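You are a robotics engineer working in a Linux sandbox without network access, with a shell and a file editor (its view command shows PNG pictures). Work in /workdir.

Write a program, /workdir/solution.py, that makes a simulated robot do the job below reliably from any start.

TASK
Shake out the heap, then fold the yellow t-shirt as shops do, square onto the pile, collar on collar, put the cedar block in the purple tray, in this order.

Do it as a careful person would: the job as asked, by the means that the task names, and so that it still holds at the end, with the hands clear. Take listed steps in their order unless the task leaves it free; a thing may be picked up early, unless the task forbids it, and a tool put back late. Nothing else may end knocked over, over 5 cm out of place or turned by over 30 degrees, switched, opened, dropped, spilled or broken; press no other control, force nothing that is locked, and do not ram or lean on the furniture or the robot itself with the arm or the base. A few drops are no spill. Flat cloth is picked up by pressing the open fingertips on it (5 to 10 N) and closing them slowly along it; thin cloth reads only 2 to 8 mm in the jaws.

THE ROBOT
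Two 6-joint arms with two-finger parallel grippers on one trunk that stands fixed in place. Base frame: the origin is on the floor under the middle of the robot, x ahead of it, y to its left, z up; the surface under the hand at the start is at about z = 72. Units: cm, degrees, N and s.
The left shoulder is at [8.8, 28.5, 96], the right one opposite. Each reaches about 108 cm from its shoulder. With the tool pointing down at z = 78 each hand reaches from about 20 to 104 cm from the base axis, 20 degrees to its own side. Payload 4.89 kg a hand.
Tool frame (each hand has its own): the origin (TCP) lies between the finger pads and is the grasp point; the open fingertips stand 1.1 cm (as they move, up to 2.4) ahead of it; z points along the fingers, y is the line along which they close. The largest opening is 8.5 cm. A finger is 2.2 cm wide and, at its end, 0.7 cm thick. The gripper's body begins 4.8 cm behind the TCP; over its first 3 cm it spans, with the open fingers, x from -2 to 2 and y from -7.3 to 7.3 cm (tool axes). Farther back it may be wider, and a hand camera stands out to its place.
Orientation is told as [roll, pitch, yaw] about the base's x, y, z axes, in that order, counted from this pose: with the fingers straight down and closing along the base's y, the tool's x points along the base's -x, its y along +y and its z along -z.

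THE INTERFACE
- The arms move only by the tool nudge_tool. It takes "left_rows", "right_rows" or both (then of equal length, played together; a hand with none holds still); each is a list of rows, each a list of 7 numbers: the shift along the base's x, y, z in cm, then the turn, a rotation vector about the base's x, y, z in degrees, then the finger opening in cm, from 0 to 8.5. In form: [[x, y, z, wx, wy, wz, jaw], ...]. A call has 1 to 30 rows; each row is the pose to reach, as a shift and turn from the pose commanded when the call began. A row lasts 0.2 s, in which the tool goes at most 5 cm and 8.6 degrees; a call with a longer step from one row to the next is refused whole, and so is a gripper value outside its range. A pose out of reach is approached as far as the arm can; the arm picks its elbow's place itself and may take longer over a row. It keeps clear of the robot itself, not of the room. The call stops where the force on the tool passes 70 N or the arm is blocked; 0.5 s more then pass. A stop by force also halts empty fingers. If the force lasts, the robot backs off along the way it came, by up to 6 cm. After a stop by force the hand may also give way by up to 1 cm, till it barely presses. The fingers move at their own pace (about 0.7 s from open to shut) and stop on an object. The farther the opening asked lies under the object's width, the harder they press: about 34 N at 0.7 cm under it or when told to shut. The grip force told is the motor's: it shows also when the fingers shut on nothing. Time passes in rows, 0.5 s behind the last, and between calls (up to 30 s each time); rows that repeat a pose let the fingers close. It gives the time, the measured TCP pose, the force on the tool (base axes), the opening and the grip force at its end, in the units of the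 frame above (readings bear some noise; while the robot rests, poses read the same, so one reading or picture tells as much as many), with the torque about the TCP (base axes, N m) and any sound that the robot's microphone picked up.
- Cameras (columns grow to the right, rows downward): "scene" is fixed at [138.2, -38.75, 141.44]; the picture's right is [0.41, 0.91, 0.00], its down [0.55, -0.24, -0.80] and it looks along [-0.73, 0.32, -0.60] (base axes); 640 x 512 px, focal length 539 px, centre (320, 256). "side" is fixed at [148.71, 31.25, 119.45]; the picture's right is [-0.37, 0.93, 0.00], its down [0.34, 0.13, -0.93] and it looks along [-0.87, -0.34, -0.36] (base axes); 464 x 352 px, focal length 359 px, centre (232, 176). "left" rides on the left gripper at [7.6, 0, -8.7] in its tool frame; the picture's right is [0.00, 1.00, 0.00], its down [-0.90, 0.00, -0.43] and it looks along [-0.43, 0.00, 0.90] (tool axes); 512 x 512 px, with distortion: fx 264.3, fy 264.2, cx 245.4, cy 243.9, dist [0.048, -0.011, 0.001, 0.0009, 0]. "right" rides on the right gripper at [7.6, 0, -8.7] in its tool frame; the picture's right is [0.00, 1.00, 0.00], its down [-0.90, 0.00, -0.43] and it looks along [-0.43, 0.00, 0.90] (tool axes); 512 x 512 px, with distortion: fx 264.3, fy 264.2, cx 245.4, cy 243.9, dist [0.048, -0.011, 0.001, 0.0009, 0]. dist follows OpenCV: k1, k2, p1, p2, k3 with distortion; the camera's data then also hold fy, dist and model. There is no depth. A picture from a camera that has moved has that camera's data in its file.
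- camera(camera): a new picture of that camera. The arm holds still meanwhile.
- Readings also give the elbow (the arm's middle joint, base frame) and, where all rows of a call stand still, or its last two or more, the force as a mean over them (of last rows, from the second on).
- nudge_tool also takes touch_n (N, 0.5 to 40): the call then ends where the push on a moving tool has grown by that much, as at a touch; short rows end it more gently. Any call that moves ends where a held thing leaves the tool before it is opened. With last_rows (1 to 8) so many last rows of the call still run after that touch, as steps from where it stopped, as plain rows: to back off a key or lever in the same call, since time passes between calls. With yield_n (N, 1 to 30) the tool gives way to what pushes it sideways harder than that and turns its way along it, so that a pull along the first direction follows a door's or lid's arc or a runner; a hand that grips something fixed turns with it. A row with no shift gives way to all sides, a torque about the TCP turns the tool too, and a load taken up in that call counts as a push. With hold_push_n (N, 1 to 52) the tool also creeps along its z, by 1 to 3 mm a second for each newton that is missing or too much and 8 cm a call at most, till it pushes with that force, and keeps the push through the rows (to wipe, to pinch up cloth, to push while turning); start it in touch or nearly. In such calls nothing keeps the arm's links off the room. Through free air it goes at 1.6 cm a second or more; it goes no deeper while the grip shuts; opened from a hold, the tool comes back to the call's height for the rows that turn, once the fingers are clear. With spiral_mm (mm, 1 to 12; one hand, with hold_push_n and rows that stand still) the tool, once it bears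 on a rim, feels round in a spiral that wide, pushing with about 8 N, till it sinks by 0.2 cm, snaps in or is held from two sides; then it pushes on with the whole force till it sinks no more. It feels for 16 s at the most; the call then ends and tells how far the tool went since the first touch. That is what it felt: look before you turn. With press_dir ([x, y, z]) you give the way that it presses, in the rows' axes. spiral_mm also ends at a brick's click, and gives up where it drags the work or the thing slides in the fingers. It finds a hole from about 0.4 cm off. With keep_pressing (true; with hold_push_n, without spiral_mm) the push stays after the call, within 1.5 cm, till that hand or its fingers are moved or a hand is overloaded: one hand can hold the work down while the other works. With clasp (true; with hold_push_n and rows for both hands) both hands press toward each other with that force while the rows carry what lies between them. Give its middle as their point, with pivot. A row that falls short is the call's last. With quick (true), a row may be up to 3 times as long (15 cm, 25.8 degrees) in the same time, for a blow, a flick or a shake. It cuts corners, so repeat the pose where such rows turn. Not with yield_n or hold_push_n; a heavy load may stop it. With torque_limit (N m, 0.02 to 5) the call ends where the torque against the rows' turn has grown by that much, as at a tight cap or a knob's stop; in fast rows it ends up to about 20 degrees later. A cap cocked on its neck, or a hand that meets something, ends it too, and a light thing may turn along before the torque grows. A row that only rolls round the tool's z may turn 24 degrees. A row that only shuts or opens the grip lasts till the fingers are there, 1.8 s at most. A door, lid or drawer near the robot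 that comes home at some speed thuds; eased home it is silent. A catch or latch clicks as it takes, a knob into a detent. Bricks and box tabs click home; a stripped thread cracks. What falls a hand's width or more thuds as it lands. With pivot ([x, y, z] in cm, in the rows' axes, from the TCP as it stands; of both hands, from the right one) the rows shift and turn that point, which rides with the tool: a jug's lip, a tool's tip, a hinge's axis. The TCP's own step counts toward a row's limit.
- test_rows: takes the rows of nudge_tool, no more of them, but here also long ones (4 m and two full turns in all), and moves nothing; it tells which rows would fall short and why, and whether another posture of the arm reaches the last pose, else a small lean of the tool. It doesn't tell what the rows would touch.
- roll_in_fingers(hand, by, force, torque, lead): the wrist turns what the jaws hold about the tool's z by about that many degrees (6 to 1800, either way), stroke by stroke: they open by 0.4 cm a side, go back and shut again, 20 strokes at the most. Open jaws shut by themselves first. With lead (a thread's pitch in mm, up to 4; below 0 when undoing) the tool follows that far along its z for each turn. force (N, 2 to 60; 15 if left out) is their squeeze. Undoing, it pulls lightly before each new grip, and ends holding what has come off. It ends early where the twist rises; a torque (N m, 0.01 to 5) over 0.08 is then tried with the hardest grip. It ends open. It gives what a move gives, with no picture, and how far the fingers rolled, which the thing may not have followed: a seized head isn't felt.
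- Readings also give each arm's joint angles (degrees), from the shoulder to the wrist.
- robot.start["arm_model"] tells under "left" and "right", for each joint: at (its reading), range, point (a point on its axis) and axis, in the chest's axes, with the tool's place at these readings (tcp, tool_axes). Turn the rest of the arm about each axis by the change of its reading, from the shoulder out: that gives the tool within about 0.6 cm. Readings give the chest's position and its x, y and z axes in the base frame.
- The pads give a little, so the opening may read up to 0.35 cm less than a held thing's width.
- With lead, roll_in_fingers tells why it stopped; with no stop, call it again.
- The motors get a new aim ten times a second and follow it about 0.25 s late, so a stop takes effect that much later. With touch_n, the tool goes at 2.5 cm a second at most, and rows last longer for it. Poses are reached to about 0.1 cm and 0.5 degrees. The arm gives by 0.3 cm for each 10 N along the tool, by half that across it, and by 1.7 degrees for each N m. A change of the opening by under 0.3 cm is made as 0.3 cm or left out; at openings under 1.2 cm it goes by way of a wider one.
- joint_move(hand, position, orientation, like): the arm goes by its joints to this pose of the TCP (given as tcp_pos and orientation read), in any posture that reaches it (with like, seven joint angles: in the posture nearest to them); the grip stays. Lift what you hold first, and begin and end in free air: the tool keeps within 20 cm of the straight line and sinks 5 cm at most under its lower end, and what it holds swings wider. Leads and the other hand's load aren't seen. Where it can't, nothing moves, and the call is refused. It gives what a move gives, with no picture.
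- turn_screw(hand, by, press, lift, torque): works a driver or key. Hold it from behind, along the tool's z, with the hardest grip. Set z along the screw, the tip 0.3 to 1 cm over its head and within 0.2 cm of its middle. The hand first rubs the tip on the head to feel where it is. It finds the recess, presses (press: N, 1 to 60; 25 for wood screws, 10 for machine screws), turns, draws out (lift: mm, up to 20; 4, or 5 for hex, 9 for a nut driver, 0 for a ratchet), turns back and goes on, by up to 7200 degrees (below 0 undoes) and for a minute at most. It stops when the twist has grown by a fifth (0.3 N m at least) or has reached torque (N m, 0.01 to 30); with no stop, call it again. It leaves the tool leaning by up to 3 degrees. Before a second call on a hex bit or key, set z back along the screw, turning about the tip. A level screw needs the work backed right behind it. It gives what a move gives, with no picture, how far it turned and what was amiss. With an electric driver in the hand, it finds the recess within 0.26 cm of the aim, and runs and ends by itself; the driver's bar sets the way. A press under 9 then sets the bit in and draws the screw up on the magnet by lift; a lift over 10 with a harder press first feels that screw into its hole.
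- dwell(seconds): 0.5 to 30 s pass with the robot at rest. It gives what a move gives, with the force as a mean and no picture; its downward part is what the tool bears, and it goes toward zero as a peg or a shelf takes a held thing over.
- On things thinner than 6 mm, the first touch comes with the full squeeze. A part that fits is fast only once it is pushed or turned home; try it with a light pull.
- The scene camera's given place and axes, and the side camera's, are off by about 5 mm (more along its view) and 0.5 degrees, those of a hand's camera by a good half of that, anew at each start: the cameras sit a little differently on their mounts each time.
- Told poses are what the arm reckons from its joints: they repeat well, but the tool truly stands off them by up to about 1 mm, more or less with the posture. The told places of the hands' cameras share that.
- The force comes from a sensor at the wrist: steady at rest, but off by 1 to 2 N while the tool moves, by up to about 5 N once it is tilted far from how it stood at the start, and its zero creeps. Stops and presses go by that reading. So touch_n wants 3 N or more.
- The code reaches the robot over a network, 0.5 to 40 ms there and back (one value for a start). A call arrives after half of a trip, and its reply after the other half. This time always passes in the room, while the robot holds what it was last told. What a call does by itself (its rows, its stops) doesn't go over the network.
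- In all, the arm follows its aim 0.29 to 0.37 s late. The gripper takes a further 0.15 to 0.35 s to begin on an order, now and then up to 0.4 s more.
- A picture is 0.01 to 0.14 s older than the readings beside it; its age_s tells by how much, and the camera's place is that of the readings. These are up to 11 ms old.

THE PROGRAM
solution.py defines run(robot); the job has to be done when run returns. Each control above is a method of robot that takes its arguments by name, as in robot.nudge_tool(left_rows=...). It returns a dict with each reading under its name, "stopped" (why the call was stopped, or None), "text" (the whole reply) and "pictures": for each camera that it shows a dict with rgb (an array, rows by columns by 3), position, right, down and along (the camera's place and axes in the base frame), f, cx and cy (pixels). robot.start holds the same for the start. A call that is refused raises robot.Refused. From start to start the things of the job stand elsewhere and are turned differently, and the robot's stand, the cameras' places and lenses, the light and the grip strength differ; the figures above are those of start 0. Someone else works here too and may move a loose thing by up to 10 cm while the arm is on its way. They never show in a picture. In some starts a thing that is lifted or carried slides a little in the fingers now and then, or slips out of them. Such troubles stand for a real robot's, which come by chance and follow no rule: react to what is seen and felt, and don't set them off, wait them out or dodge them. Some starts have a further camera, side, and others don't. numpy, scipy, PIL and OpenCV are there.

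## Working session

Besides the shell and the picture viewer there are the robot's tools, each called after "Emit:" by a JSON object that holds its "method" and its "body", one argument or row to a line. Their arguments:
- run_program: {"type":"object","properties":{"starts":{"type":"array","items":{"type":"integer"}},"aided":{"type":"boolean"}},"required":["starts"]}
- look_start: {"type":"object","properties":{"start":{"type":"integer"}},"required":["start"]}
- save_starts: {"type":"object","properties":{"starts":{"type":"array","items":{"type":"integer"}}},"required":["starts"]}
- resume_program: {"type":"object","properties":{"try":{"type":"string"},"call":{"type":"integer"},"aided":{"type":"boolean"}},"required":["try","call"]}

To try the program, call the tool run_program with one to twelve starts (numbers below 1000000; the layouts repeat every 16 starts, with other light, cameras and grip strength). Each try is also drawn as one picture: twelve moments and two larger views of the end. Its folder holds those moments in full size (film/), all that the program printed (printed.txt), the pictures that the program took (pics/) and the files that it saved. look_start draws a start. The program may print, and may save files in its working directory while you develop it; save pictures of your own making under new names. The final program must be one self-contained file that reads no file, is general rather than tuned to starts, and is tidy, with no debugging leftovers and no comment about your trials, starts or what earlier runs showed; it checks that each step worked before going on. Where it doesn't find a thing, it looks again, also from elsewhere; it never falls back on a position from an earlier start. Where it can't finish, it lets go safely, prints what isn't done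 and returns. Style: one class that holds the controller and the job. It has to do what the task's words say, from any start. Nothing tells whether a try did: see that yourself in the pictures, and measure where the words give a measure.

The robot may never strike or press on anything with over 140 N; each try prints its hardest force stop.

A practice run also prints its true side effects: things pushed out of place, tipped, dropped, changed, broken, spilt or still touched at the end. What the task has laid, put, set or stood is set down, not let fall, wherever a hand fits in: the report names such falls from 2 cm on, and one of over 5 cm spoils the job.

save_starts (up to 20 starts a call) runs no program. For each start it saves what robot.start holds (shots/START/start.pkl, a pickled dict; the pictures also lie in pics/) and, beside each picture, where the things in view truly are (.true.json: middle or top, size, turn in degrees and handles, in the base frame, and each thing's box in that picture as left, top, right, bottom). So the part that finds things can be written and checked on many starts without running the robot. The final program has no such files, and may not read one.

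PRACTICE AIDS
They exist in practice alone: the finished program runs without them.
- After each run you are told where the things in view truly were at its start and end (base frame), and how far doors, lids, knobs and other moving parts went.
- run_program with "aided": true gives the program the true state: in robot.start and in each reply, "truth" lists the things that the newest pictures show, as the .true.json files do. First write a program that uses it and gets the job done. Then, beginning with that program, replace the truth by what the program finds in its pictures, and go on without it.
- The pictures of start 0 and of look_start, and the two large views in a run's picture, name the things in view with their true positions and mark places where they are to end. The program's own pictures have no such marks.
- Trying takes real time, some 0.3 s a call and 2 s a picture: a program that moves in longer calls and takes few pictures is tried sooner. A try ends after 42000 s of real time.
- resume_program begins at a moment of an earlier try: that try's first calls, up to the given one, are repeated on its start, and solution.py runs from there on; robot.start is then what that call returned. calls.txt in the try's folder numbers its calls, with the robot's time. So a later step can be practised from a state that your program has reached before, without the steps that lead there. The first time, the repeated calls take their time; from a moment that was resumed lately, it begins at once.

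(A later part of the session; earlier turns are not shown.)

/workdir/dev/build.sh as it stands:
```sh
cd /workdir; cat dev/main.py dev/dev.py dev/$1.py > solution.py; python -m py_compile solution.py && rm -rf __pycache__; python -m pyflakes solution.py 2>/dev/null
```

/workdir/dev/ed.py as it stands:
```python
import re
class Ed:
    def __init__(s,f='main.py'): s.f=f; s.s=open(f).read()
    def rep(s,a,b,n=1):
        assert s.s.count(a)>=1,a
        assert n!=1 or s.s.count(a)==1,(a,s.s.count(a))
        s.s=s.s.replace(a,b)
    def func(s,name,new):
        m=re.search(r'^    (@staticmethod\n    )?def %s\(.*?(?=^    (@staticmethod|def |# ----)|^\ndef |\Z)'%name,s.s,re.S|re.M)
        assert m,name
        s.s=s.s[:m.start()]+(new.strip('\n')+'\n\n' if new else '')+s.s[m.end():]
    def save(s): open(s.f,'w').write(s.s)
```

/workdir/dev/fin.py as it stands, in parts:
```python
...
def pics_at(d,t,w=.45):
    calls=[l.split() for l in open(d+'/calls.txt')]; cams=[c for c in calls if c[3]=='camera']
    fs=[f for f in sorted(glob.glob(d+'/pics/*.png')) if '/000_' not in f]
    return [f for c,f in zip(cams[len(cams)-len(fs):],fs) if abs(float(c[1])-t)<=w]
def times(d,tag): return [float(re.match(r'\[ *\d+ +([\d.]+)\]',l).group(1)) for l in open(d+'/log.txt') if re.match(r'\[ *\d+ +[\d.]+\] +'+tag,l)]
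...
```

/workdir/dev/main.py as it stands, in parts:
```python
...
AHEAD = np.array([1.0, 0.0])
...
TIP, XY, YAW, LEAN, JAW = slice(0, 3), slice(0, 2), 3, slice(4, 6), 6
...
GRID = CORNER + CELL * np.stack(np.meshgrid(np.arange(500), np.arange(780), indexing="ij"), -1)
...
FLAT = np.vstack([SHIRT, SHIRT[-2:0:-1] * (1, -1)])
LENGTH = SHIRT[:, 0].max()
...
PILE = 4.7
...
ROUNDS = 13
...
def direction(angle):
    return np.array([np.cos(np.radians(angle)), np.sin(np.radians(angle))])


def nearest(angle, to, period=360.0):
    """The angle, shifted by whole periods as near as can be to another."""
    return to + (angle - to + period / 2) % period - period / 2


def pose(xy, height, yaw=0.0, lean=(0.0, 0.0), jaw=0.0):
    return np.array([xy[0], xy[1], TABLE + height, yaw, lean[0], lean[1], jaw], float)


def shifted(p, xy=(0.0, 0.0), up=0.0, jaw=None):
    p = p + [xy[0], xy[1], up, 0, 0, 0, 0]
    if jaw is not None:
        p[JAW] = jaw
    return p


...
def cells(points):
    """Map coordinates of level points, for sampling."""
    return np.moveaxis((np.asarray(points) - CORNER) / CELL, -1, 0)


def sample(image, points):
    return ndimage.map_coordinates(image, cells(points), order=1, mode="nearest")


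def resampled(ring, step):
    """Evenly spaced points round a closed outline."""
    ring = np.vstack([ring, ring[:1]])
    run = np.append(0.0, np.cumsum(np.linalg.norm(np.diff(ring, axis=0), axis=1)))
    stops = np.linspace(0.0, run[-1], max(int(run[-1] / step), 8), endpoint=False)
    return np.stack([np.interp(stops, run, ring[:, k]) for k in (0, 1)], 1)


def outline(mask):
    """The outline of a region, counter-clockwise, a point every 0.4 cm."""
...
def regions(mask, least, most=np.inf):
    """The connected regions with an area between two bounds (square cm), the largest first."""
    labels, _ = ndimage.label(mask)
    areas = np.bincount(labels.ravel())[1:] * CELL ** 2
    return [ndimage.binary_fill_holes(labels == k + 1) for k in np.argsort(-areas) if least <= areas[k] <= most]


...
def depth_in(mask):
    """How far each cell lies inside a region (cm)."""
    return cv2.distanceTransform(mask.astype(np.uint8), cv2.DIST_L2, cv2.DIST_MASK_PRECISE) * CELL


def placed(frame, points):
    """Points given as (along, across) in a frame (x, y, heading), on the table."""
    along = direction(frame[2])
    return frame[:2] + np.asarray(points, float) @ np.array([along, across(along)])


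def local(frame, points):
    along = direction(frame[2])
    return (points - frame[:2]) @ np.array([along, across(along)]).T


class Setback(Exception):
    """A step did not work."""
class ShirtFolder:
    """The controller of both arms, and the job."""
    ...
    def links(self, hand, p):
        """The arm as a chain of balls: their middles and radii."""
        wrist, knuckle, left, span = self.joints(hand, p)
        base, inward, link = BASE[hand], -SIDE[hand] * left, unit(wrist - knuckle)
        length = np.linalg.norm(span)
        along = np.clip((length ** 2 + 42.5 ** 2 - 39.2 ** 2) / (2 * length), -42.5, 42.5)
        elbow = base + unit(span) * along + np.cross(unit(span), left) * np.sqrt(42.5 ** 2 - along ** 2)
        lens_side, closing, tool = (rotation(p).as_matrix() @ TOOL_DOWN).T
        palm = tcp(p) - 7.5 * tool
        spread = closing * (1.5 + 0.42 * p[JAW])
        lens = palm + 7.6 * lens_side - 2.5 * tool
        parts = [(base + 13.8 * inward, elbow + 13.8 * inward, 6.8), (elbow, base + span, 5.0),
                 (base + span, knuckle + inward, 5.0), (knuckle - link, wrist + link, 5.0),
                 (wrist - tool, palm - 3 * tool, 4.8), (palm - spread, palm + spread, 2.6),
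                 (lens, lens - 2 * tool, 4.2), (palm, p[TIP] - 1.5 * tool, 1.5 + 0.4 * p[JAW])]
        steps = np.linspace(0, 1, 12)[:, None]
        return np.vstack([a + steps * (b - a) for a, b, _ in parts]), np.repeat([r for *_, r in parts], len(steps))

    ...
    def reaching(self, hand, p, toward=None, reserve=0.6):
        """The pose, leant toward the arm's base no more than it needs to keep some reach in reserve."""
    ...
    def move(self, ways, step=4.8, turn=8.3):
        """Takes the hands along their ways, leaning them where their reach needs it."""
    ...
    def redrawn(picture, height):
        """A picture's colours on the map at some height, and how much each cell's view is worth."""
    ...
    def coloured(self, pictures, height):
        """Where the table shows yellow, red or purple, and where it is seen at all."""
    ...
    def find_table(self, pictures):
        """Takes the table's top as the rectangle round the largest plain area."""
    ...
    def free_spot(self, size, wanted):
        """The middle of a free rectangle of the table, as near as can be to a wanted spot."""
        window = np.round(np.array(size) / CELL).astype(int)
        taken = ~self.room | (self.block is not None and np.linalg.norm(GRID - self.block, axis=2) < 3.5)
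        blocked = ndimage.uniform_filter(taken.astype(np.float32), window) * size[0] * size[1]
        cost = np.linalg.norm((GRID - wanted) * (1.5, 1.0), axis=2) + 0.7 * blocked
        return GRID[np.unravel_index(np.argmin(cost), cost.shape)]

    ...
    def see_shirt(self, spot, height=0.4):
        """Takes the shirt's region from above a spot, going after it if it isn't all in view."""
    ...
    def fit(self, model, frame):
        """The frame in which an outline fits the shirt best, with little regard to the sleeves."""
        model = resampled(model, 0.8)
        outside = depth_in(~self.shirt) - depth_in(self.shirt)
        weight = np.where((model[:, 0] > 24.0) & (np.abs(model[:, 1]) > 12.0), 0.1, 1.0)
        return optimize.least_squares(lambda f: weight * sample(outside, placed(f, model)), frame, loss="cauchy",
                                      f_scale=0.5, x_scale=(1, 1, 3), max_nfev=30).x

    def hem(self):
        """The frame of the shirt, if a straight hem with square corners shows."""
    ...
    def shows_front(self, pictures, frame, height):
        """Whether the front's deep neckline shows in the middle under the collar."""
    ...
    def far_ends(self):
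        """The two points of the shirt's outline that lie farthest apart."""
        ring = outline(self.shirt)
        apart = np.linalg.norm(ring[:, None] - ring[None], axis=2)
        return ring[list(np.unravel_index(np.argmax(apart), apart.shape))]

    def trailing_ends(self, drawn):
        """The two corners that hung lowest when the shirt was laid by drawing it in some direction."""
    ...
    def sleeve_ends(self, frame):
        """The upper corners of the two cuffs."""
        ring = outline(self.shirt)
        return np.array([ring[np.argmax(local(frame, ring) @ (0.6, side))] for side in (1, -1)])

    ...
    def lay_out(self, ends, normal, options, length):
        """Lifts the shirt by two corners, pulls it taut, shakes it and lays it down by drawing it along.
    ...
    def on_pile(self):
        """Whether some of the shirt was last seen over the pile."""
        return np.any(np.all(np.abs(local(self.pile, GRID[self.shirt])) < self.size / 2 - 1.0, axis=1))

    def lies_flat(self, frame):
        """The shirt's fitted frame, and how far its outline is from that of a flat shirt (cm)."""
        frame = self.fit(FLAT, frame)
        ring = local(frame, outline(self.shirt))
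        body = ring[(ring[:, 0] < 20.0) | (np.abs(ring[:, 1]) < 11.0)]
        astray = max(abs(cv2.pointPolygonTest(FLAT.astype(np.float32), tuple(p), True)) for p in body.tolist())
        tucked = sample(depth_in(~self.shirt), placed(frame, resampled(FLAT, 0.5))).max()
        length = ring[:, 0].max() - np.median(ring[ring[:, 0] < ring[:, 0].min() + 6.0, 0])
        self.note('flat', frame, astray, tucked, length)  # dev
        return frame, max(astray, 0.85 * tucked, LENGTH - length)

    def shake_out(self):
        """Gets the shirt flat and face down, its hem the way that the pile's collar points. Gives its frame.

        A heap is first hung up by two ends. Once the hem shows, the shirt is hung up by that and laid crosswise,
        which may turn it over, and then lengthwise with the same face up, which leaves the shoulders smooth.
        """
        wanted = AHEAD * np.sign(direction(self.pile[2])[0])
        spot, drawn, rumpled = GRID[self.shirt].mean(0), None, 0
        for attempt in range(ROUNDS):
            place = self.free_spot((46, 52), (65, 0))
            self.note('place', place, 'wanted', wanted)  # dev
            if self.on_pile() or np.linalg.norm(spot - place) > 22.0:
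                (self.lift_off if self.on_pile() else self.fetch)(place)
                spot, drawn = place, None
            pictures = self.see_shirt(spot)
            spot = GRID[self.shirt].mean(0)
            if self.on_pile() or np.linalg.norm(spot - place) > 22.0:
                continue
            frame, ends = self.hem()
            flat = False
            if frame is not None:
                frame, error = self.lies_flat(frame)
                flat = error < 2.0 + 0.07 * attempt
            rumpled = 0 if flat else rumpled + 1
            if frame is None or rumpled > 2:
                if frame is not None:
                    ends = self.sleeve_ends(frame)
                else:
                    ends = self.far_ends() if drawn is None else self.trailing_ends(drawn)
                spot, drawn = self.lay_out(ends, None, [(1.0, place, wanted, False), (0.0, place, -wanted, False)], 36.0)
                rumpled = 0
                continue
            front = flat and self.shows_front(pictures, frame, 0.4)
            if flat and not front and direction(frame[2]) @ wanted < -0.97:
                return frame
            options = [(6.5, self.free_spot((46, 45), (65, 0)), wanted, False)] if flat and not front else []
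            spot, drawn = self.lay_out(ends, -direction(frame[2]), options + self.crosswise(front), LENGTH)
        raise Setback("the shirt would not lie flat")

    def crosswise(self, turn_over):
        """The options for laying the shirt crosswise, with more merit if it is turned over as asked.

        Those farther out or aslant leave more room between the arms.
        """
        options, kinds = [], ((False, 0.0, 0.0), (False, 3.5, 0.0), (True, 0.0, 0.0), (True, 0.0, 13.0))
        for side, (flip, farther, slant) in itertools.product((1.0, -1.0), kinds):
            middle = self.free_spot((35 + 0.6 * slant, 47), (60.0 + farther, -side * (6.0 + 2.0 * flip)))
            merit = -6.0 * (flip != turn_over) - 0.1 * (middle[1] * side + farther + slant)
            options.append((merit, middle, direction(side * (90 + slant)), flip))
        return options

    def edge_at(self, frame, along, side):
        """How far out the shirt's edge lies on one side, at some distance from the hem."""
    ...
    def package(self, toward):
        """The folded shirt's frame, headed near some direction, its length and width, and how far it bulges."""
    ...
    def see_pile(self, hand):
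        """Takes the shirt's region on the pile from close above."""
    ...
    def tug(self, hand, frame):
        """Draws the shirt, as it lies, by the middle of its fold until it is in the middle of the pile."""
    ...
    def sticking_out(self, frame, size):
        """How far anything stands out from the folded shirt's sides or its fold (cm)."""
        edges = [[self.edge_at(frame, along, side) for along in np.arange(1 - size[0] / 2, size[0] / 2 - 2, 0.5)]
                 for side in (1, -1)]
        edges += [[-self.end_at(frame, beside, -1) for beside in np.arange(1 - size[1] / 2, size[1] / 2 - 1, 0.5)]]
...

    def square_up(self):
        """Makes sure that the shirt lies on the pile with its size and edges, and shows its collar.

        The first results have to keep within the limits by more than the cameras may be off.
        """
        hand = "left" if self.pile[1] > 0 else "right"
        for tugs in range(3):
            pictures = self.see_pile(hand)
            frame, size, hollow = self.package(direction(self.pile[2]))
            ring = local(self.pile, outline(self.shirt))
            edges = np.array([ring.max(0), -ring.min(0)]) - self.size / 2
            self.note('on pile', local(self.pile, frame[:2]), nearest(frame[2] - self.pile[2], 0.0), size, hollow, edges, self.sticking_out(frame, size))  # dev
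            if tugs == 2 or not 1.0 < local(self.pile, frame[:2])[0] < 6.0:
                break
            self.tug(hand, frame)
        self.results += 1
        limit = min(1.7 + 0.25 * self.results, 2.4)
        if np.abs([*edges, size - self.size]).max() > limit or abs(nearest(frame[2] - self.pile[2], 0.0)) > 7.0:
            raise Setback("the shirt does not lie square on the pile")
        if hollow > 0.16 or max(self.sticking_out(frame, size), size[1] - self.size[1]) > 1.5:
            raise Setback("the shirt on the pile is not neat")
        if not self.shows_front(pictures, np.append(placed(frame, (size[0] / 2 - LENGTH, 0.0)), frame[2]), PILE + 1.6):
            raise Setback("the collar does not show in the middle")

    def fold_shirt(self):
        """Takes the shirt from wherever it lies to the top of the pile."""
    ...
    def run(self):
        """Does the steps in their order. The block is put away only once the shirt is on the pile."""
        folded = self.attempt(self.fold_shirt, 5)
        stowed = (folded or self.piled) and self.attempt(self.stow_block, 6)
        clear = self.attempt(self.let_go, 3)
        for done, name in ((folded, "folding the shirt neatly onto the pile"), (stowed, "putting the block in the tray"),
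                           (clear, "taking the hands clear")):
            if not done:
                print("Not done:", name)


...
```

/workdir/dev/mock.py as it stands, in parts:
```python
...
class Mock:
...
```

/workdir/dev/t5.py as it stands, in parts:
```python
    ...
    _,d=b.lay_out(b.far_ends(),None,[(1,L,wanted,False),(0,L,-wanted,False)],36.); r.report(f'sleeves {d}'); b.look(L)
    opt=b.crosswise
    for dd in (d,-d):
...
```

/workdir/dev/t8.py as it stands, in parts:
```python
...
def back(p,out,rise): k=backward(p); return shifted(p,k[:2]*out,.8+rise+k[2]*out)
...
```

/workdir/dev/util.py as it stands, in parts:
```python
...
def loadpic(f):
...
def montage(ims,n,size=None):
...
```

View /workdir/dev/o.png

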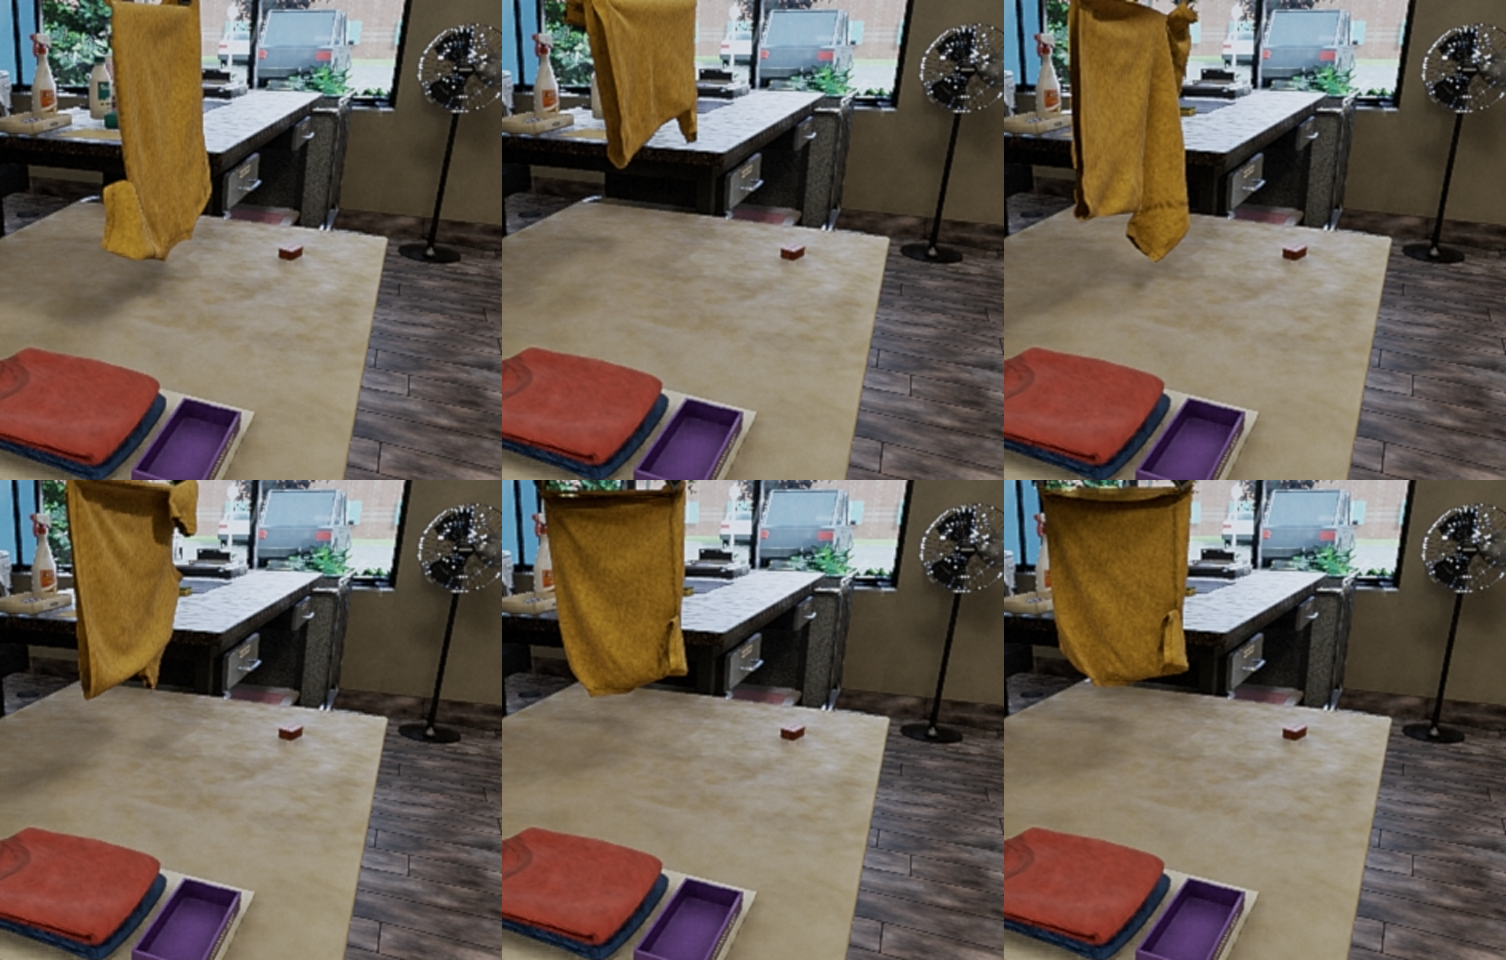

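```bash
cd /workdir/dev; cat > e43.py <<'E'
from ed import Ed
e=Ed()
e.rep("(lens, lens - 2 * tool, 4.2)","(lens, lens - 2 * tool, 3.5)")
e.func('crosswise','''
    def crosswise(self, turn_over):
        """The options for laying the shirt crosswise, with more merit if it is turned over as asked.

        Turning it over takes more room between the arms, which a slant gives.
        """
        options = []
        for side, (flip, slant) in itertools.product((1.0, -1.0), ((False, 0.0), (True, 0.0), (True, 13.0))):
            middle = self.free_spot((35 + 0.6 * slant, 47), (60.0, -side * (6.0 + 2.0 * flip)))
            merit = -8.0 * (flip != turn_over) - 0.1 * (middle[1] * side + slant)
            options.append((merit, middle, direction(side * (90 + slant)), flip))
        return options
''')
e.func('lies_flat','''
    def lies_flat(self, frame):
        """The shirt's fitted frame, how far its outline is from a flat shirt's, and how much length it lacks (cm)."""
        frame = self.fit(FLAT, frame)
        ring = local(frame, outline(self.shirt))
        body = ring[(ring[:, 0] < 20.0) | (np.abs(ring[:, 1]) < 11.0)]
        astray = max(abs(cv2.pointPolygonTest(FLAT.astype(np.float32), tuple(p), True)) for p in body.tolist())
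        tucked = sample(depth_in(~self.shirt), placed(frame, resampled(FLAT, 0.5))).max()
        lack = LENGTH - ring[:, 0].max() + np.median(ring[ring[:, 0] < ring[:, 0].min() + 6.0, 0])
        self.note('flat', frame, astray, tucked, lack)  # dev
        return frame, max(astray, 0.85 * tucked, lack), lack
''')
e.func('shake_out','''
    def shake_out(self):
        """Gets the shirt flat and face down, its hem the way that the pile's collar points. Gives its frame.

        A heap is first hung up by two ends. Once the hem shows, the shirt is hung up by that and laid crosswise,
        which may turn it over, and then lengthwise with the same face up, which leaves the shoulders smooth.
        A sleeve that stays tucked in is freed by hanging the shirt up by its cuffs.
        """
        wanted = AHEAD * np.sign(direction(self.pile[2])[0])
        spot, drawn, rumpled = GRID[self.shirt].mean(0), None, 0
        for attempt in range(ROUNDS):
            place = self.free_spot((46, 52), (65, 0))
            self.note('place', place, 'wanted', wanted)  # dev
            if self.on_pile() or np.linalg.norm(spot - place) > 22.0:
                (self.lift_off if self.on_pile() else self.fetch)(place)
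                spot, drawn = place, None
            pictures = self.see_shirt(spot)
            spot = GRID[self.shirt].mean(0)
            if self.on_pile() or np.linalg.norm(spot - place) > 22.0:
                continue
            frame, ends = self.hem()
            if frame is None:
                ends = self.far_ends() if drawn is None else self.trailing_ends(drawn)
            else:
                frame, error, lack = self.lies_flat(frame)
                flat = error < 2.0 + 0.06 * attempt
                rumpled = 0 if flat else rumpled + 1
                if rumpled > (2 if lack > 1.5 else 0):
                    frame, ends = None, self.sleeve_ends(frame)
            if frame is None:
                options = [(1.0, place, wanted, False), (0.0, place, -wanted, False)]
                (spot, drawn), rumpled = self.lay_out(ends, None, options, 36.0), 0
                continue
            front = flat and self.shows_front(pictures, frame, 0.4)
            if flat and not front and direction(frame[2]) @ wanted < -0.97:
                return frame
            options = [(6.5, self.free_spot((46, 45), (65, 0)), wanted, False)] if flat and not front else []
            spot, drawn = self.lay_out(ends, -direction(frame[2]), options + self.crosswise(front), LENGTH)
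        raise Setback("the shirt would not lie flat")
''')
e.save()
E
python e43.py; for k in 208 209 210 211 212 213 217 218 221; do python t5.py $k 208 208 208 208 2>&1 | head -22 | sed -n '1p;6,22p' | awk '/^[0-9]+\.[0-9]/{exit} {print}' | grep -v -E "look" > /tmp/m$k.txt & done; wait; cat /tmp/m2*.txt | grep -E "^2|side|<<<"; cd ..; for d in runs/01[345]_start*; do echo -n "${d##*/}: "; grep -E " flat | front |SETBACK" $d/log.txt | sed -E 's/.* flat \[[^]]*\] //; s/.*front \[([0-9]+).*/F\1/; s/.*SETBACK/S/' | tr '\n' '|'; echo; done
```

```text
208
   side [60.  6.] [ 0. -1.] t 62.0 gap   3.4 spare   2.7 twist  137 
   side [60.  6.] [ 0. -1.] t166.4 gap   5.2 spare   2.7 twist  120 
209
   side [60.   9.8] [ 0. -1.] t 67.2 gap   5.7 spare   1.3 twist  121 
   side [69.8 -6. ] [0. 1.] t167.4 gap   3.6 spare   0.7 twist  136 
210
   side [60.  6.] [ 0. -1.] t 62.8 gap   3.4 spare   2.7 twist  137 
   side [60.  6.] [ 0. -1.] t167.2 gap   5.2 spare   2.7 twist  120 
211
   side [60.  6.] [ 0. -1.] t 66.0 gap   5.2 spare   2.7 twist  119 
   side [60.  6.] [ 0. -1.] t166.6 gap   3.4 spare   2.7 twist  137 
212
   side [60.  6.] [ 0. -1.] t 67.2 gap   5.2 spare   2.7 twist  123 
   side [60.   1.2] [0. 1.] t168.0 gap   2.0 spare   0.6 twist  130 
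213
   side [59.5  2.8] [0. 1.] t 62.2 gap   2.1 spare   0.7 twist  128 
   side [60.  6.] [ 0. -1.] t167.5 gap   5.2 spare   2.7 twist  125 
217
   side [60.  6.] [ 0. -1.] t 63.0 gap   3.4 spare   2.7 twist  137 
   side [60.  6.] [ 0. -1.] t167.4 gap   5.2 spare   2.7 twist  120 
218
   side [65. -6.] [0. 1.] t 69.5 gap   4.6 spare   2.7 twist  126 
   side [65. -3.] [ 0. -1.] t174.0 gap   0.5 spare   0.7 twist  130 
221
   side [62.8  6. ] [ 0. -1.] t 66.2 gap   5.0 spare   2.7 twist  120 
   side [62.8  6. ] [ 0. -1.] t166.8 gap   2.3 spare   2.2 twist  137 
013_start16: 11.2 -4.61 -4.65 36.15|1.92 -0.27 -1.36 43.98|F55|1.38 -0.35 -5.71 43.47|F4|
013_start17: 11.88 -4.68 -4.52 33.07|1.21 -1.91 -0.88 43.0|F3|1.52 -1.23 -0.81 43.31|F7|
013_start18: 10.95 -3.74 -5.15 35.64|1.91 0.62 -1.76 43.93|F46|1.77 -1.95 -4.85 43.96|F3|
013_start19: 15.98 -1.36 -1.26 32.69|1.69 -1.95 -1.8 43.49|F8|1.37 -1.26 -1.23 43.58|F7|
013_start20: 11.44 -4.16 -4.12 32.74|0.83 -0.71 -2.67 42.71|F2|0.99 -1.35 -1.68 42.78|F4|
013_start21: 10.84 -4.13 -5.23 35.67|1.07 -0.64 -0.71 43.07|F66|1.07 -2.9 -5.0 43.19|F4|
013_start22: 10.38 -4.29 -5.61 35.68|1.89 -0.46 -1.32 43.78|F78|1.9 -1.94 -5.14 44.0|F5|
013_start25: 11.5 -4.28 -4.66 34.52|1.09 -0.04 -1.92 43.32|F65|1.6 -0.52 -2.43 43.94|F8|
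013_start26: 12.68 -3.37 -4.8 33.11|0.95 -0.74 -3.51 42.98|F5|0.84 -0.89 -2.95 42.78|F3|
013_start27: 12.22 -4.75 -4.94 31.17|1.35 -1.83 -2.17 43.19|F4|1.3 -1.78 -2.03 43.31|F5|
013_start29: 15.78 18.5 18.5 19.87|3.69 -3.21 -3.4 41.31|1.04 -1.35 -2.59 42.45|F59|1.31 -2.86 -3.23 43.21|F7|1.24 -2.2 -1.7 43.2|F4|
013_start30: 12.81 -3.29 -5.35 32.73|1.58 -2.3 -2.65 43.5|F6|0.84 0.04 -3.16 42.97|F6|
014_start32: 10.68 -4.24 -4.9 35.99|0.89 -0.73 -1.08 42.67|F62|1.52 1.75 -0.52 43.52|F5|S a side did not fold straight|15.79 18.5 2.7 31.29|3.68 -3.04 -6.67 42.06|0.8 -2.61 -2.41 43.11|F6|0.99 -2.23 -2.37 43.44|F4|
014_start34: 11.29 -3.26 -4.8 35.39|1.52 0.65 -2.4 43.5|F75|1.5 -1.8 -4.27 43.79|F2|
014_start35: 15.59 -1.62 -1.53 33.0|1.76 -2.5 -2.34 43.32|F10|1.09 -1.74 -2.97 43.17|F4|
014_start37: 10.94 -4.34 -4.98 35.64|1.08 -0.72 -1.66 43.25|F52|0.97 -1.79 -2.84 43.41|F5|
014_start41: 11.3 -3.68 -5.6 34.96|1.14 0.05 -1.17 43.04|F63|1.18 -1.11 -4.7 43.38|F3|
014_start43: 11.07 -5.37 -4.36 33.3|1.39 -1.94 -2.45 43.34|F7|1.66 -0.91 -2.52 43.71|F3|
014_start50: 11.03 -4.02 -5.33 35.98|1.5 -0.46 -2.19 43.48|F56|1.81 -4.0 -5.43 44.16|F7|
014_start53: 11.28 -3.87 -5.86 34.75|1.18 -1.3 -1.51 43.21|F52|1.11 2.87 -5.18 43.3|1.73 0.95 -5.0 42.47|F1|S a side did not fold straight|8.82 -1.17 5.81 43.08|2.56 0.85 -5.47 42.24|1.3 -5.69 -0.15 42.93|F8|1.24 -1.13 0.14 42.78|F3|
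014_start57: 11.43 -3.38 -5.02 35.11|0.86 -1.59 -0.96 42.97|F44|0.87 0.78 -4.84 43.13|F4|S a side did not fold straight|S the pile is not to be seen|
014_start66: 11.25 -4.28 -5.11 34.7|0.94 -1.26 -1.45 43.12|F67|1.02 -1.22 -4.87 43.41|F4|
014_start69: 11.18 -3.9 -5.72 36.35|1.29 -1.04 -0.87 43.63|F65|1.68 -2.28 -4.47 44.19|F3|
014_start73: 11.36 -3.43 -5.45 35.53|1.41 -0.21 -1.27 43.73|F60|1.39 -1.47 -1.31 43.64|F5|
015_start105: 11.73 12.55 32.13|1.67 1.19 43.61|F6|1.36 1.34 43.08|F6|F80|
015_start1602: 12.02 12.89 31.54|0.91 1.37 42.83|F4|1.22 1.44 43.21|F6|F76|S injected at check_pile|8.5 8.71 41.05|S an arm was held up: out of reach|11.26 12.26 33.09|1.16 0.68 43.13|F7|0.78 0.54 42.55|F6|F63|S an arm was held up: stopped in row 12 (left hand): the held thing left the tool; the commanded pose is now the measured one|
015_start1610: 13.04 13.97 28.85|1.19 1.04 42.91|F6|1.43 1.16 43.27|F5|F44|S injected at check_pile|2.32 2.85 41.73|0.76 1.09 42.61|F6|1.25 1.2 43.25|F2|F46|
015_start3205: 12.48 13.6 32.18|1.06 1.05 43.26|F6|1.01 1.16 42.83|F5|S injected at fold_hem|9.09 8.94 41.48|7.07 5.7 42.73|8.01 9.28 41.13|5.9 5.47 39.0|1.15 3.85 42.16|1.35 3.14 41.71|10.72 11.52 33.36|S the shirt would not lie flat|1.77 2.38 42.09|1.44 1.83 42.28|F7|0.85 1.31 42.35|F8|F60|
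015_start39: 12.15 13.12 33.12|1.66 0.39 43.42|F5|1.7 0.76 43.45|F7|F65|
015_start40: 11.91 12.92 32.1|1.36 0.73 43.47|F4|1.8 0.8 43.65|F7|F70|
015_start44: 12.29 13.42 31.33|1.22 0.69 43.22|F6|1.22 0.9 43.16|F5|F113|
015_start46: 10.36 11.21 32.86|1.38 1.18 43.32|F7|1.51 0.52 43.19|F5|1.62 0.75 43.53|F4|1.47 1.58 43.41|F5|F44|S an arm was held up: stopped in row 13 (left hand): the held thing left the tool; the commanded pose is now the measured one|S the block would not go in the tray|S the block would not go in the tray|
015_start47: 11.25 12.03 33.26|1.16 0.95 43.09|F6|1.06 2.08 43.11|F5|F46|S an arm was held up: stopped in row 13 (left hand): the held thing left the tool; the commanded pose is now the measured one|
015_start4804: 11.89 12.78 32.5|S injected at shake|8.06 8.87 34.19|5.39 4.64 39.01|3.54 4.27 39.97|S the shirt would not lie flat|3.29 4.19 40.83|3.77 4.86 40.82|3.82 4.4 40.15|10.21 11.2 31.51|0.83 1.31 43.26|F7|1.24 1.65 43.11|F6|F59|
015_start51: 15.61 15.95 33.71|1.85 0.4 43.39|F5|1.77 0.57 43.7|F6|F43|
015_start89: 11.63 12.5 32.14|1.08 2.1 43.22|F4|1.67 1.15 43.43|F4|F68|
```

```bash
cd /workdir/dev; cat > e44.py <<'E'
from ed import Ed
e=Ed()
e.rep("spot, drawn, rumpled = GRID[self.shirt].mean(0), None, 0","spot, drawn, before = GRID[self.shirt].mean(0), None, np.inf")
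e.rep('''                rumpled = 0 if flat else rumpled + 1
                if rumpled > (2 if lack > 1.5 else 0):
                    frame, ends = None, self.sleeve_ends(frame)
''','''                if not flat and (lack < 1.5 or error > 0.7 * before):
                    frame, ends = None, self.sleeve_ends(frame)
                before = np.inf if flat else error
''')
e.rep("(spot, drawn), rumpled = self.lay_out(ends, None, options, 36.0), 0","(spot, drawn), before = self.lay_out(ends, None, options, 36.0), np.inf")
e.func('square_up','''
    def square_up(self):
        """Makes sure that the shirt lies on the pile with its size and edges, and shows its collar.

        The first results have to keep within the limits by more than the cameras may be off.
        """
        hand = "left" if self.pile[1] > 0 else "right"
        self.results += 1
        limit = min(1.8 + 0.2 * self.results, 2.4)
        for tugs in range(3):
            pictures = self.see_pile(hand)
            frame, size, hollow = self.package(direction(self.pile[2]))
            ring = local(self.pile, outline(self.shirt))
            edges = np.array([ring.max(0), -ring.min(0)]) - self.size / 2
            self.note('on pile', local(self.pile, frame[:2]), nearest(frame[2] - self.pile[2], 0.0), size, hollow, edges, self.sticking_out(frame, size))  # dev
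            if np.abs([*edges, size - self.size]).max() < limit and abs(nearest(frame[2] - self.pile[2], 0.0)) < 6.0:
                break
            if tugs == 2 or not 0.6 < local(self.pile, frame[:2])[0] < 6.0:
                raise Setback("the shirt does not lie square on the pile")
            self.tug(hand, frame)
        if hollow > 0.16 or max(self.sticking_out(frame, size), size[1] - self.size[1]) > 1.5:
            raise Setback("the shirt on the pile is not neat")
        if not self.shows_front(pictures, np.append(placed(frame, (size[0] / 2 - LENGTH, 0.0)), frame[2]), PILE + 1.6):
            raise Setback("the collar does not show in the middle")
''')
e.rep("self.attempt(self.fold_shirt, 5)","self.attempt(self.fold_shirt, 6)")
e.save()
E
python e44.py; awk 'length>120 && !/# dev/{print FILENAME": "FNR": "length}' main.py; grep -n -B3 -A12 "def tug" main.py | head -5; grep -A12 "231.8\] on pile" ../runs/024_start153/log.txt | cut -c1-230
```

```text
main.py: 601: 122
main.py: 661: 130
main.py: 1188: 121
1007-        self.peek()  # dev
1008-        return pictures
1009-
1010:    def tug(self, hand, frame):
1011-        """Draws the shirt, as it lies, by the middle of its fold until it is in the middle of the pile."""
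[ 2456 231.8] on pile [2.0, 0.2] -4.38 [22.6, 19.2] 0.08 [[1.5, 0.4], [-2.3, -0.0]] 0.55
[ 2482 236.4]   down | [ 42. 42.1 102. 0. 0. -0.2] F [-0.3, -0.2, 0.2] T [6.0, -5.0] w 4.06 j -22 -22 | [ 89.8 -41.4 77.3 86.5 0.4 -0. ] F [0.0, -0.2, 1.2] T [2.0, 4.0] w 4.06 j -95 95
[ 2499 237.6]   down | [ 42. 42.1 102. 0. 0. -0.2] F [-0.4, -0.3, 0.3] T [7.0, -7.0] w 4.06 j -22 -22 | [ 89.8 -41.4 77.2 86.5 0.4 -0. ] F [0.0, -0.1, 1.2] T [0.0, 3.0] w 4.06 j -95 95
[ 2517 238.7]   down | [ 42. 42.1 102. 0. 0. -0.2] F [-0.6, -0.3, -0.2] T [7.0, -10.0] w 4.06 j -22 -22 | [ 89.8 -41.4 77.2 86.5 0.4 -0. ] F [0.0, -0.2, 1.7] T [2.0, 4.0] w 4.06 j -95 95
[ 2533 239.8]   down | [ 42. 42.1 102. 0. 0. -0.2] F [-0.6, -0.5, -0.1] T [10.0, -9.0] w 4.06 j -22 -22 | [ 89.8 -41.4 77.1 86.5 0.4 -0. ] F [0.5, -0.3, 3.0] T [2.0, 11.0] w 4.06 j -95 95
[ 2580 242.3]   pinched | [ 42. 42.1 102. 0. 0. -0.2] F [-0.6, -0.3, 0.2] T [7.0, -10.0] w 4.06 j -22 -22 | [ 88.2 -41.2 77.2 86.5 0.1 0.1] F [2.3, -0.9, 3.6] T [3.0, 2.0] w 0.43 j -95 95
[ 2619 244.2]   tugged | [ 42. 42.1 102. 0. 0. -0.2] F [-0.1, -0.4, -0.5] T [7.0, -2.0] w 4.06 j -22 -22 | [ 90.3 -40.3 77.6 86.7 14.1 -1.5] F [-1.0, -0.2, -0.8] T [1.0, -4.0] w 0.39 j -94 94
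[ 2645 249.5] snap 11 [80.4, -40.3] 407
[ 2646 249.5] on pile [0.9, 0.0] -1.3 [23.8, 19.5] 0.12 [[1.0, -0.1], [-0.6, 0.2]] 1.09
[ 2646 249.5] front [63.099998474121094]
[ 2648 251.1] snap 12 [80.4, -40.3] 407
[ 2648 251.1] found [98.2, -40.3] 88.81 15.11 7.39
[ 2651 254.2] snap 13 [80.4, -40.3] 407
```

```bash
cd /workdir/dev; cat > e45.py <<'E'
from ed import Ed
e=Ed()
e.rep('''            way = [shifted(p, up=0.2 * k) for k in range(1, 5)] + [shifted(p, back[:2] * 2.0, 0.8 + back[2] * 2.0), clear]
''','''            way = [shifted(p, up=0.2 * k) for k in range(1, 5)]
            way += [shifted(p, back[:2] * 2.0, 0.8 + back[2] * 2.0), clear]
''')
e.rep('''            way = [pose(spot, 48.0, grip[YAW]), *(pose(*stop, grip[YAW]) for stop in ((first, 48.0), (first, 26.0), (last, 1.0)))]
            self.move({hand: [self.reaching(hand, p) for p in way]}, step=3.0)
''','''            stops = ((spot, 48.0), (first, 48.0), (first, 26.0), (last, 1.0))
            self.move({hand: [self.reaching(hand, pose(*stop, grip[YAW])) for stop in stops]}, step=3.0)
''')
e.rep('''        for done, name in ((folded, "folding the shirt neatly onto the pile"), (stowed, "putting the block in the tray"),
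                           (clear, "taking the hands clear")):
''','''        for done, name in ((folded, "folding the shirt neatly onto the pile"),
                           (stowed, "putting the block in the tray"), (clear, "taking the hands clear")):
''')
e.rep('''        if hollow > 0.16 or max(self.sticking''','''        if regions(self.coloured(pictures, PILE)["red"], 55.0):
            raise Setback("the shirt does not cover the pile")
        if hollow > 0.16 or max(self.sticking''')
e.save()
E
python e45.py; cat t18.py; cat util.py
```

```text
from mock import *
from util import *
ims=[]
for k in map(int,sys.argv[2:]):
    d=f'/workdir/runs/{sys.argv[1]}_start{k}'
    fs=[f for f in sorted(glob.glob(d+'/pics/*.png')) if '000_' not in f]
    pics=[loadpic(f) for f in fs[:4]]
    r=Mock(k%16); b=ShirtFolder(r)
    ok=b.find_table(pics); t=GRID[b.table]; print(k,ok,t.min(0),t.max(0), b.chart(pics), b.pile)
    for p in pics:
        rgb,w=b.redrawn(p,0); tones=rgb[b.table&(w>0)]; m=np.median(tones,0); print('  ',m,np.log(m[::2]/m[1]).round(2).tolist(), len(tones))
    m=b.coloured(pics,1.5); red,blue,light=b.tints(pics,1.5)
    v=np.zeros((*GRID.shape[:2],3),np.uint8); v[b.table]=90; v[m['yellow']]=(255,255,0); v[m['red']]=(255,0,0); v[m['purple']]=(160,0,255)
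    t=np.clip(np.dstack([red*200+128,np.nan_to_num(light)*100+128,blue*200+128]),0,255).astype(np.uint8)
    ims+=[cv2.resize(p['rgb'],(400,400)) for p in pics[:2]]+[cv2.resize(x[::-1,::-1].copy(),(624,400)) for x in (v,t)]
save('o.png',np.vstack([np.hstack(ims[i:i+4]) for i in range(0,len(ims),4)]))
import pickle,cv2,numpy as np,json,glob,os
def project(p,P):
    d=np.asarray(P,float)-np.asarray(p['position'])
    z=d@np.asarray(p['along']); x=d@np.asarray(p['right'])/z; y=d@np.asarray(p['down'])/z
    if 'dist' in p:
        k1,k2,p1,p2,k3=p['dist']; r=x*x+y*y; g=1+k1*r+k2*r*r+k3*r**3
        x,y=x*g+2*p1*x*y+p2*(r+2*x*x), y*g+p1*(r+2*y*y)+2*p2*x*y
        z=np.where(r>2.5,-1,z)
    u=x*p['f']+p['cx']; v=y*p.get('fy',p['f'])+p['cy']
    return np.stack([np.where(z>0,u,-1),np.where(z>0,v,-1)],-1)
def ortho(p,z=72,x0=20,x1=135,y0=-80,y1=90,res=0.25):
    xs=np.arange(x1,x0,-res); ys=np.arange(y1,y0,-res)
    X,Y=np.meshgrid(xs,ys,indexing='ij')
    uv=project(p,np.stack([X,Y,np.full_like(X,z)],-1)).astype(np.float32)
    return cv2.remap(p['rgb'],uv[...,0],uv[...,1],cv2.INTER_CUBIC)
def grid(im,x1,y1,res,step=10):
    im=im.copy();H,W=im.shape[:2]
    for x in range(0,200,step):
        r=int((x1-x)/res)
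        if 0<=r<H: cv2.line(im,(0,r),(8,r),(0,255,0),1); cv2.putText(im,str(x),(10,r+4),0,.35,(0,255,0),1)
    for y in range(-200,200,step):
        c=int((y1-y)/res)
        if 0<=c<W: cv2.line(im,(c,0),(c,8),(0,255,0),1); cv2.putText(im,str(y),(c-8,20),0,.35,(0,255,0),1)
    return im
def loadpic(f):
    p=json.load(open(f[:-4]+'.json')); p['rgb']=cv2.imread(f)[:,:,::-1].copy(); return p
def montage(ims,n,size=None):
    if size: ims=[cv2.resize(i,size,interpolation=cv2.INTER_AREA) for i in ims]
    H=max(i.shape[0] for i in ims);W=max(i.shape[1] for i in ims)
    ims=[np.pad(i,((0,H-i.shape[0]),(0,W-i.shape[1]),(0,0))) for i in ims]
    while len(ims)%n: ims.append(np.zeros_like(ims[0]))
    return np.vstack([np.hstack(ims[i:i+n]) for i in range(0,len(ims),n)])
def save(f,im): cv2.imwrite(f,np.ascontiguousarray(im[:,:,::-1]))
```

```bash
cd /workdir/dev; cat > t32.py <<'E'
from mock import *
from fin import *
for d in sorted(glob.glob(f'/workdir/runs/{sys.argv[1]}_start*')):
    fs=[f for f in sorted(glob.glob(d+'/pics/*.png')) if '000_' not in f]
    r=Mock(200); b=ShirtFolder(r); b.find_table([loadpic(f) for f in fs[:4]])
    print(d[-8:],[[int(m.sum()/16) for m in regions(b.coloured([loadpic(pics_at(d,t)[0])],PILE)['red'],2.)] for t in times(d,'on pile')])
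E
python t32.py 024; cd ..; sh dev/build.sh r5
```

```text
start153 [[7], []]
start169 [[12], []]
start205 [[22]]
start206 [[4]]
start210 [[], [], []]
start212 [[15, 2, 2]]
start217 [[], [], []]
start243 [[58, 13]]
_start56 [[]]
_start59 [[25]]
_start60 [[], [], [3, 2]]
_start83 [[62, 2], [53]]
```

```bash
cd /workdir/dev; cat > t33.py <<'E'
from mock import *
from fin import *
ims=[]
for s in sys.argv[2:]:
    d=f'/workdir/runs/{sys.argv[1]}_start{s}'
    fs=[f for f in sorted(glob.glob(d+'/pics/*.png')) if '000_' not in f]
    r=Mock(200); b=ShirtFolder(r); b.find_table([loadpic(f) for f in fs[:4]])
    for t in times(d,'on pile'):
        p=loadpic(pics_at(d,t)[0]); m=b.coloured([p],PILE); rgb=np.clip(b.redrawn(p,PILE)[0],0,255).astype(np.uint8)
        c=cells(GRID[regions(m['yellow'],100)[0]].mean(0)).astype(int); v=rgb.copy(); v[m['red']]=(0,255,255)
        ims+=[p['rgb']]+[cv2.resize(x[c[0]-80:c[0]+80,c[1]-80:c[1]+80][::-1,::-1].copy(),(512,512)) for x in (v,)]
save('o.png',montage(ims,4))
E
python t33.py 024 83 243 59
```

```text
(no output)
```

View /workdir/dev/o.png

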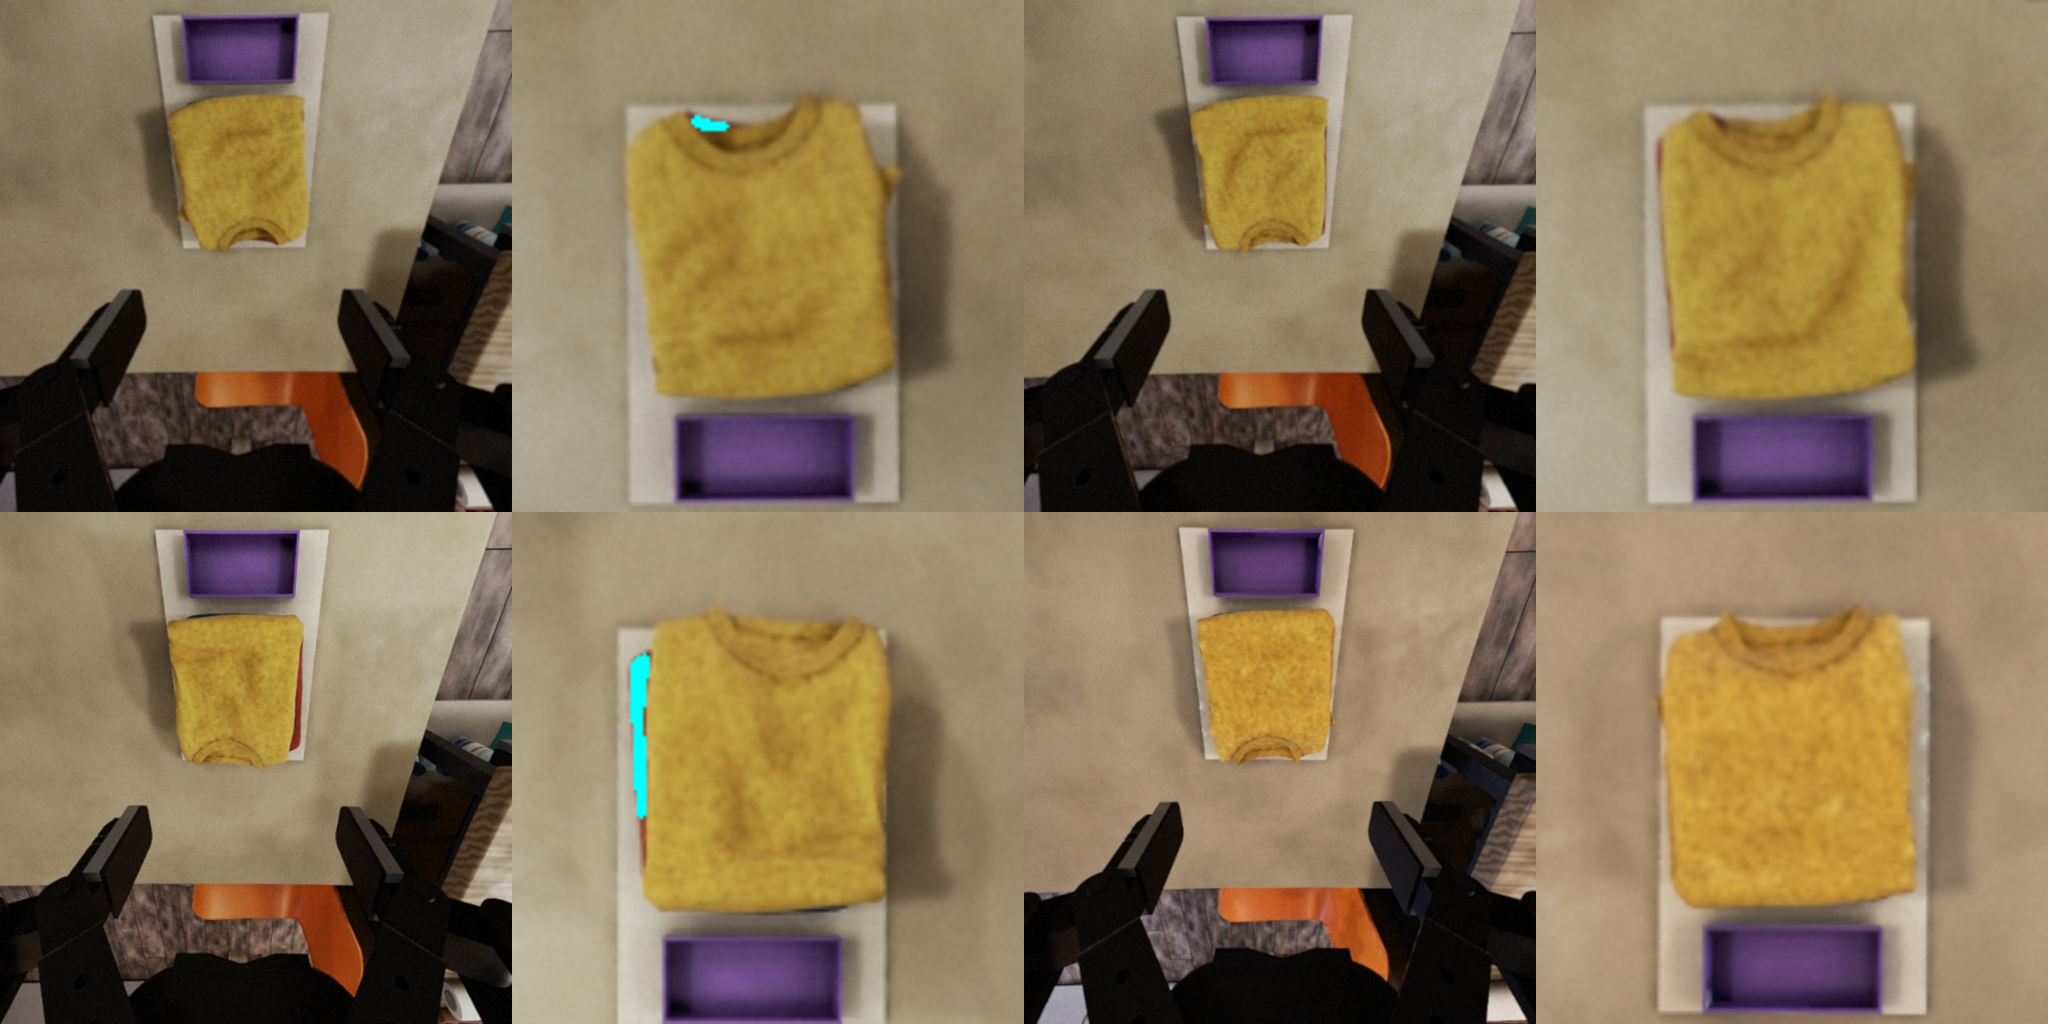

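```bash
cd /workdir/dev; cat > e46.py <<'E'
from ed import Ed
e=Ed()
e.rep('''        if regions(self.coloured(pictures, PILE)["red"], 55.0):
''','''        if regions(self.coloured(pictures, PILE)["red"] & (np.abs(local(frame, GRID)).max(2) < 18.0), 45.0):
''')
e.save()
E
python e46.py; cat t24.py; python t24.py | tail -20; cd ..; sh dev/build.sh r5
```

```text
from mock import *
for k in (9,3,14):
    r,b=make(k); ShirtFolder.note=lambda s,*a:print('     ',*a)
    B=resampled(FLAT,.3); B[:,1]=np.clip(B[:,1],-9.3,9.3); B[:,0]=np.maximum(B[:,0],20.4)-31.6
    q=[2.5,0.2]
    def see(hand): b.look_closely(hand,b.pile[:2],46.); b.shirt=poly(np.append(placed(b.pile,(q.pop(0),.4)),b.pile[2]+2),B)
    b.see_pile=see; b.shows_front=lambda *a:True; r.floor=77.2
    mv=b.move
    def move(w,**k): mv(w,**k); print({h:b.aim[h] for h in w if len(w)==1})
    b.move=move
    b.square_up(); r.report('tug')
   start        t  2.1 gap  33.5 spare  25.6 twist   22 
{}
      on pile [2.4 0.4] 2.1339130612590793 [22.4 18.9] 0.04309488518555937 [[ 2.2  0.5]
 [-2.4 -0.2]] 0.12837199636335406
{}
{'right': array([ 89.5, -40.2,  77.2,  94.1,   0. ,   0. ,   4. ])}
{'right': array([ 89.5, -40.2,  76.9,  94.1,   0. ,   0. ,   4. ])}
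{'right': array([ 90.4, -40. ,  77.7,  94.1,  13.9,   1.5,   0. ])}
{'right': array([ 91.1, -39.9,  85.7,  94.1,   6.9,   0.8,   2.5])}
{}
      on pile [0.1 0.4] 1.9584434624466383 [22.5 18.8] 0.04399195262475186 [[ 0.   0.5]
 [-0.1 -0.2]] 0.1188605262076603
Traceback (most recent call last):
  File "/workdir/dev/t24.py", line 11, in <module>
    b.square_up(); r.report('tug')
    ~~~~~~~~~~~^^
  File "/workdir/dev/main.py", line 1051, in square_up
    if regions(self.coloured(pictures, PILE)["red"] & (np.abs(local(frame, GRID)).max(2) < 18.0), 45.0):
               ~~~~~~~~~~~~~^^^^^^^^^^^^^^^^
  File "/workdir/dev/main.py", line 377, in coloured
    red, blue, light = self.tints(pictures, height)
                       ~~~~~~~~~~^^^^^^^^^^^^^^^^^^
  File "/workdir/dev/main.py", line 361, in tints
    for picture in pictures:
                   ^^^^^^^^
TypeError: 'NoneType' object is not iterable
```

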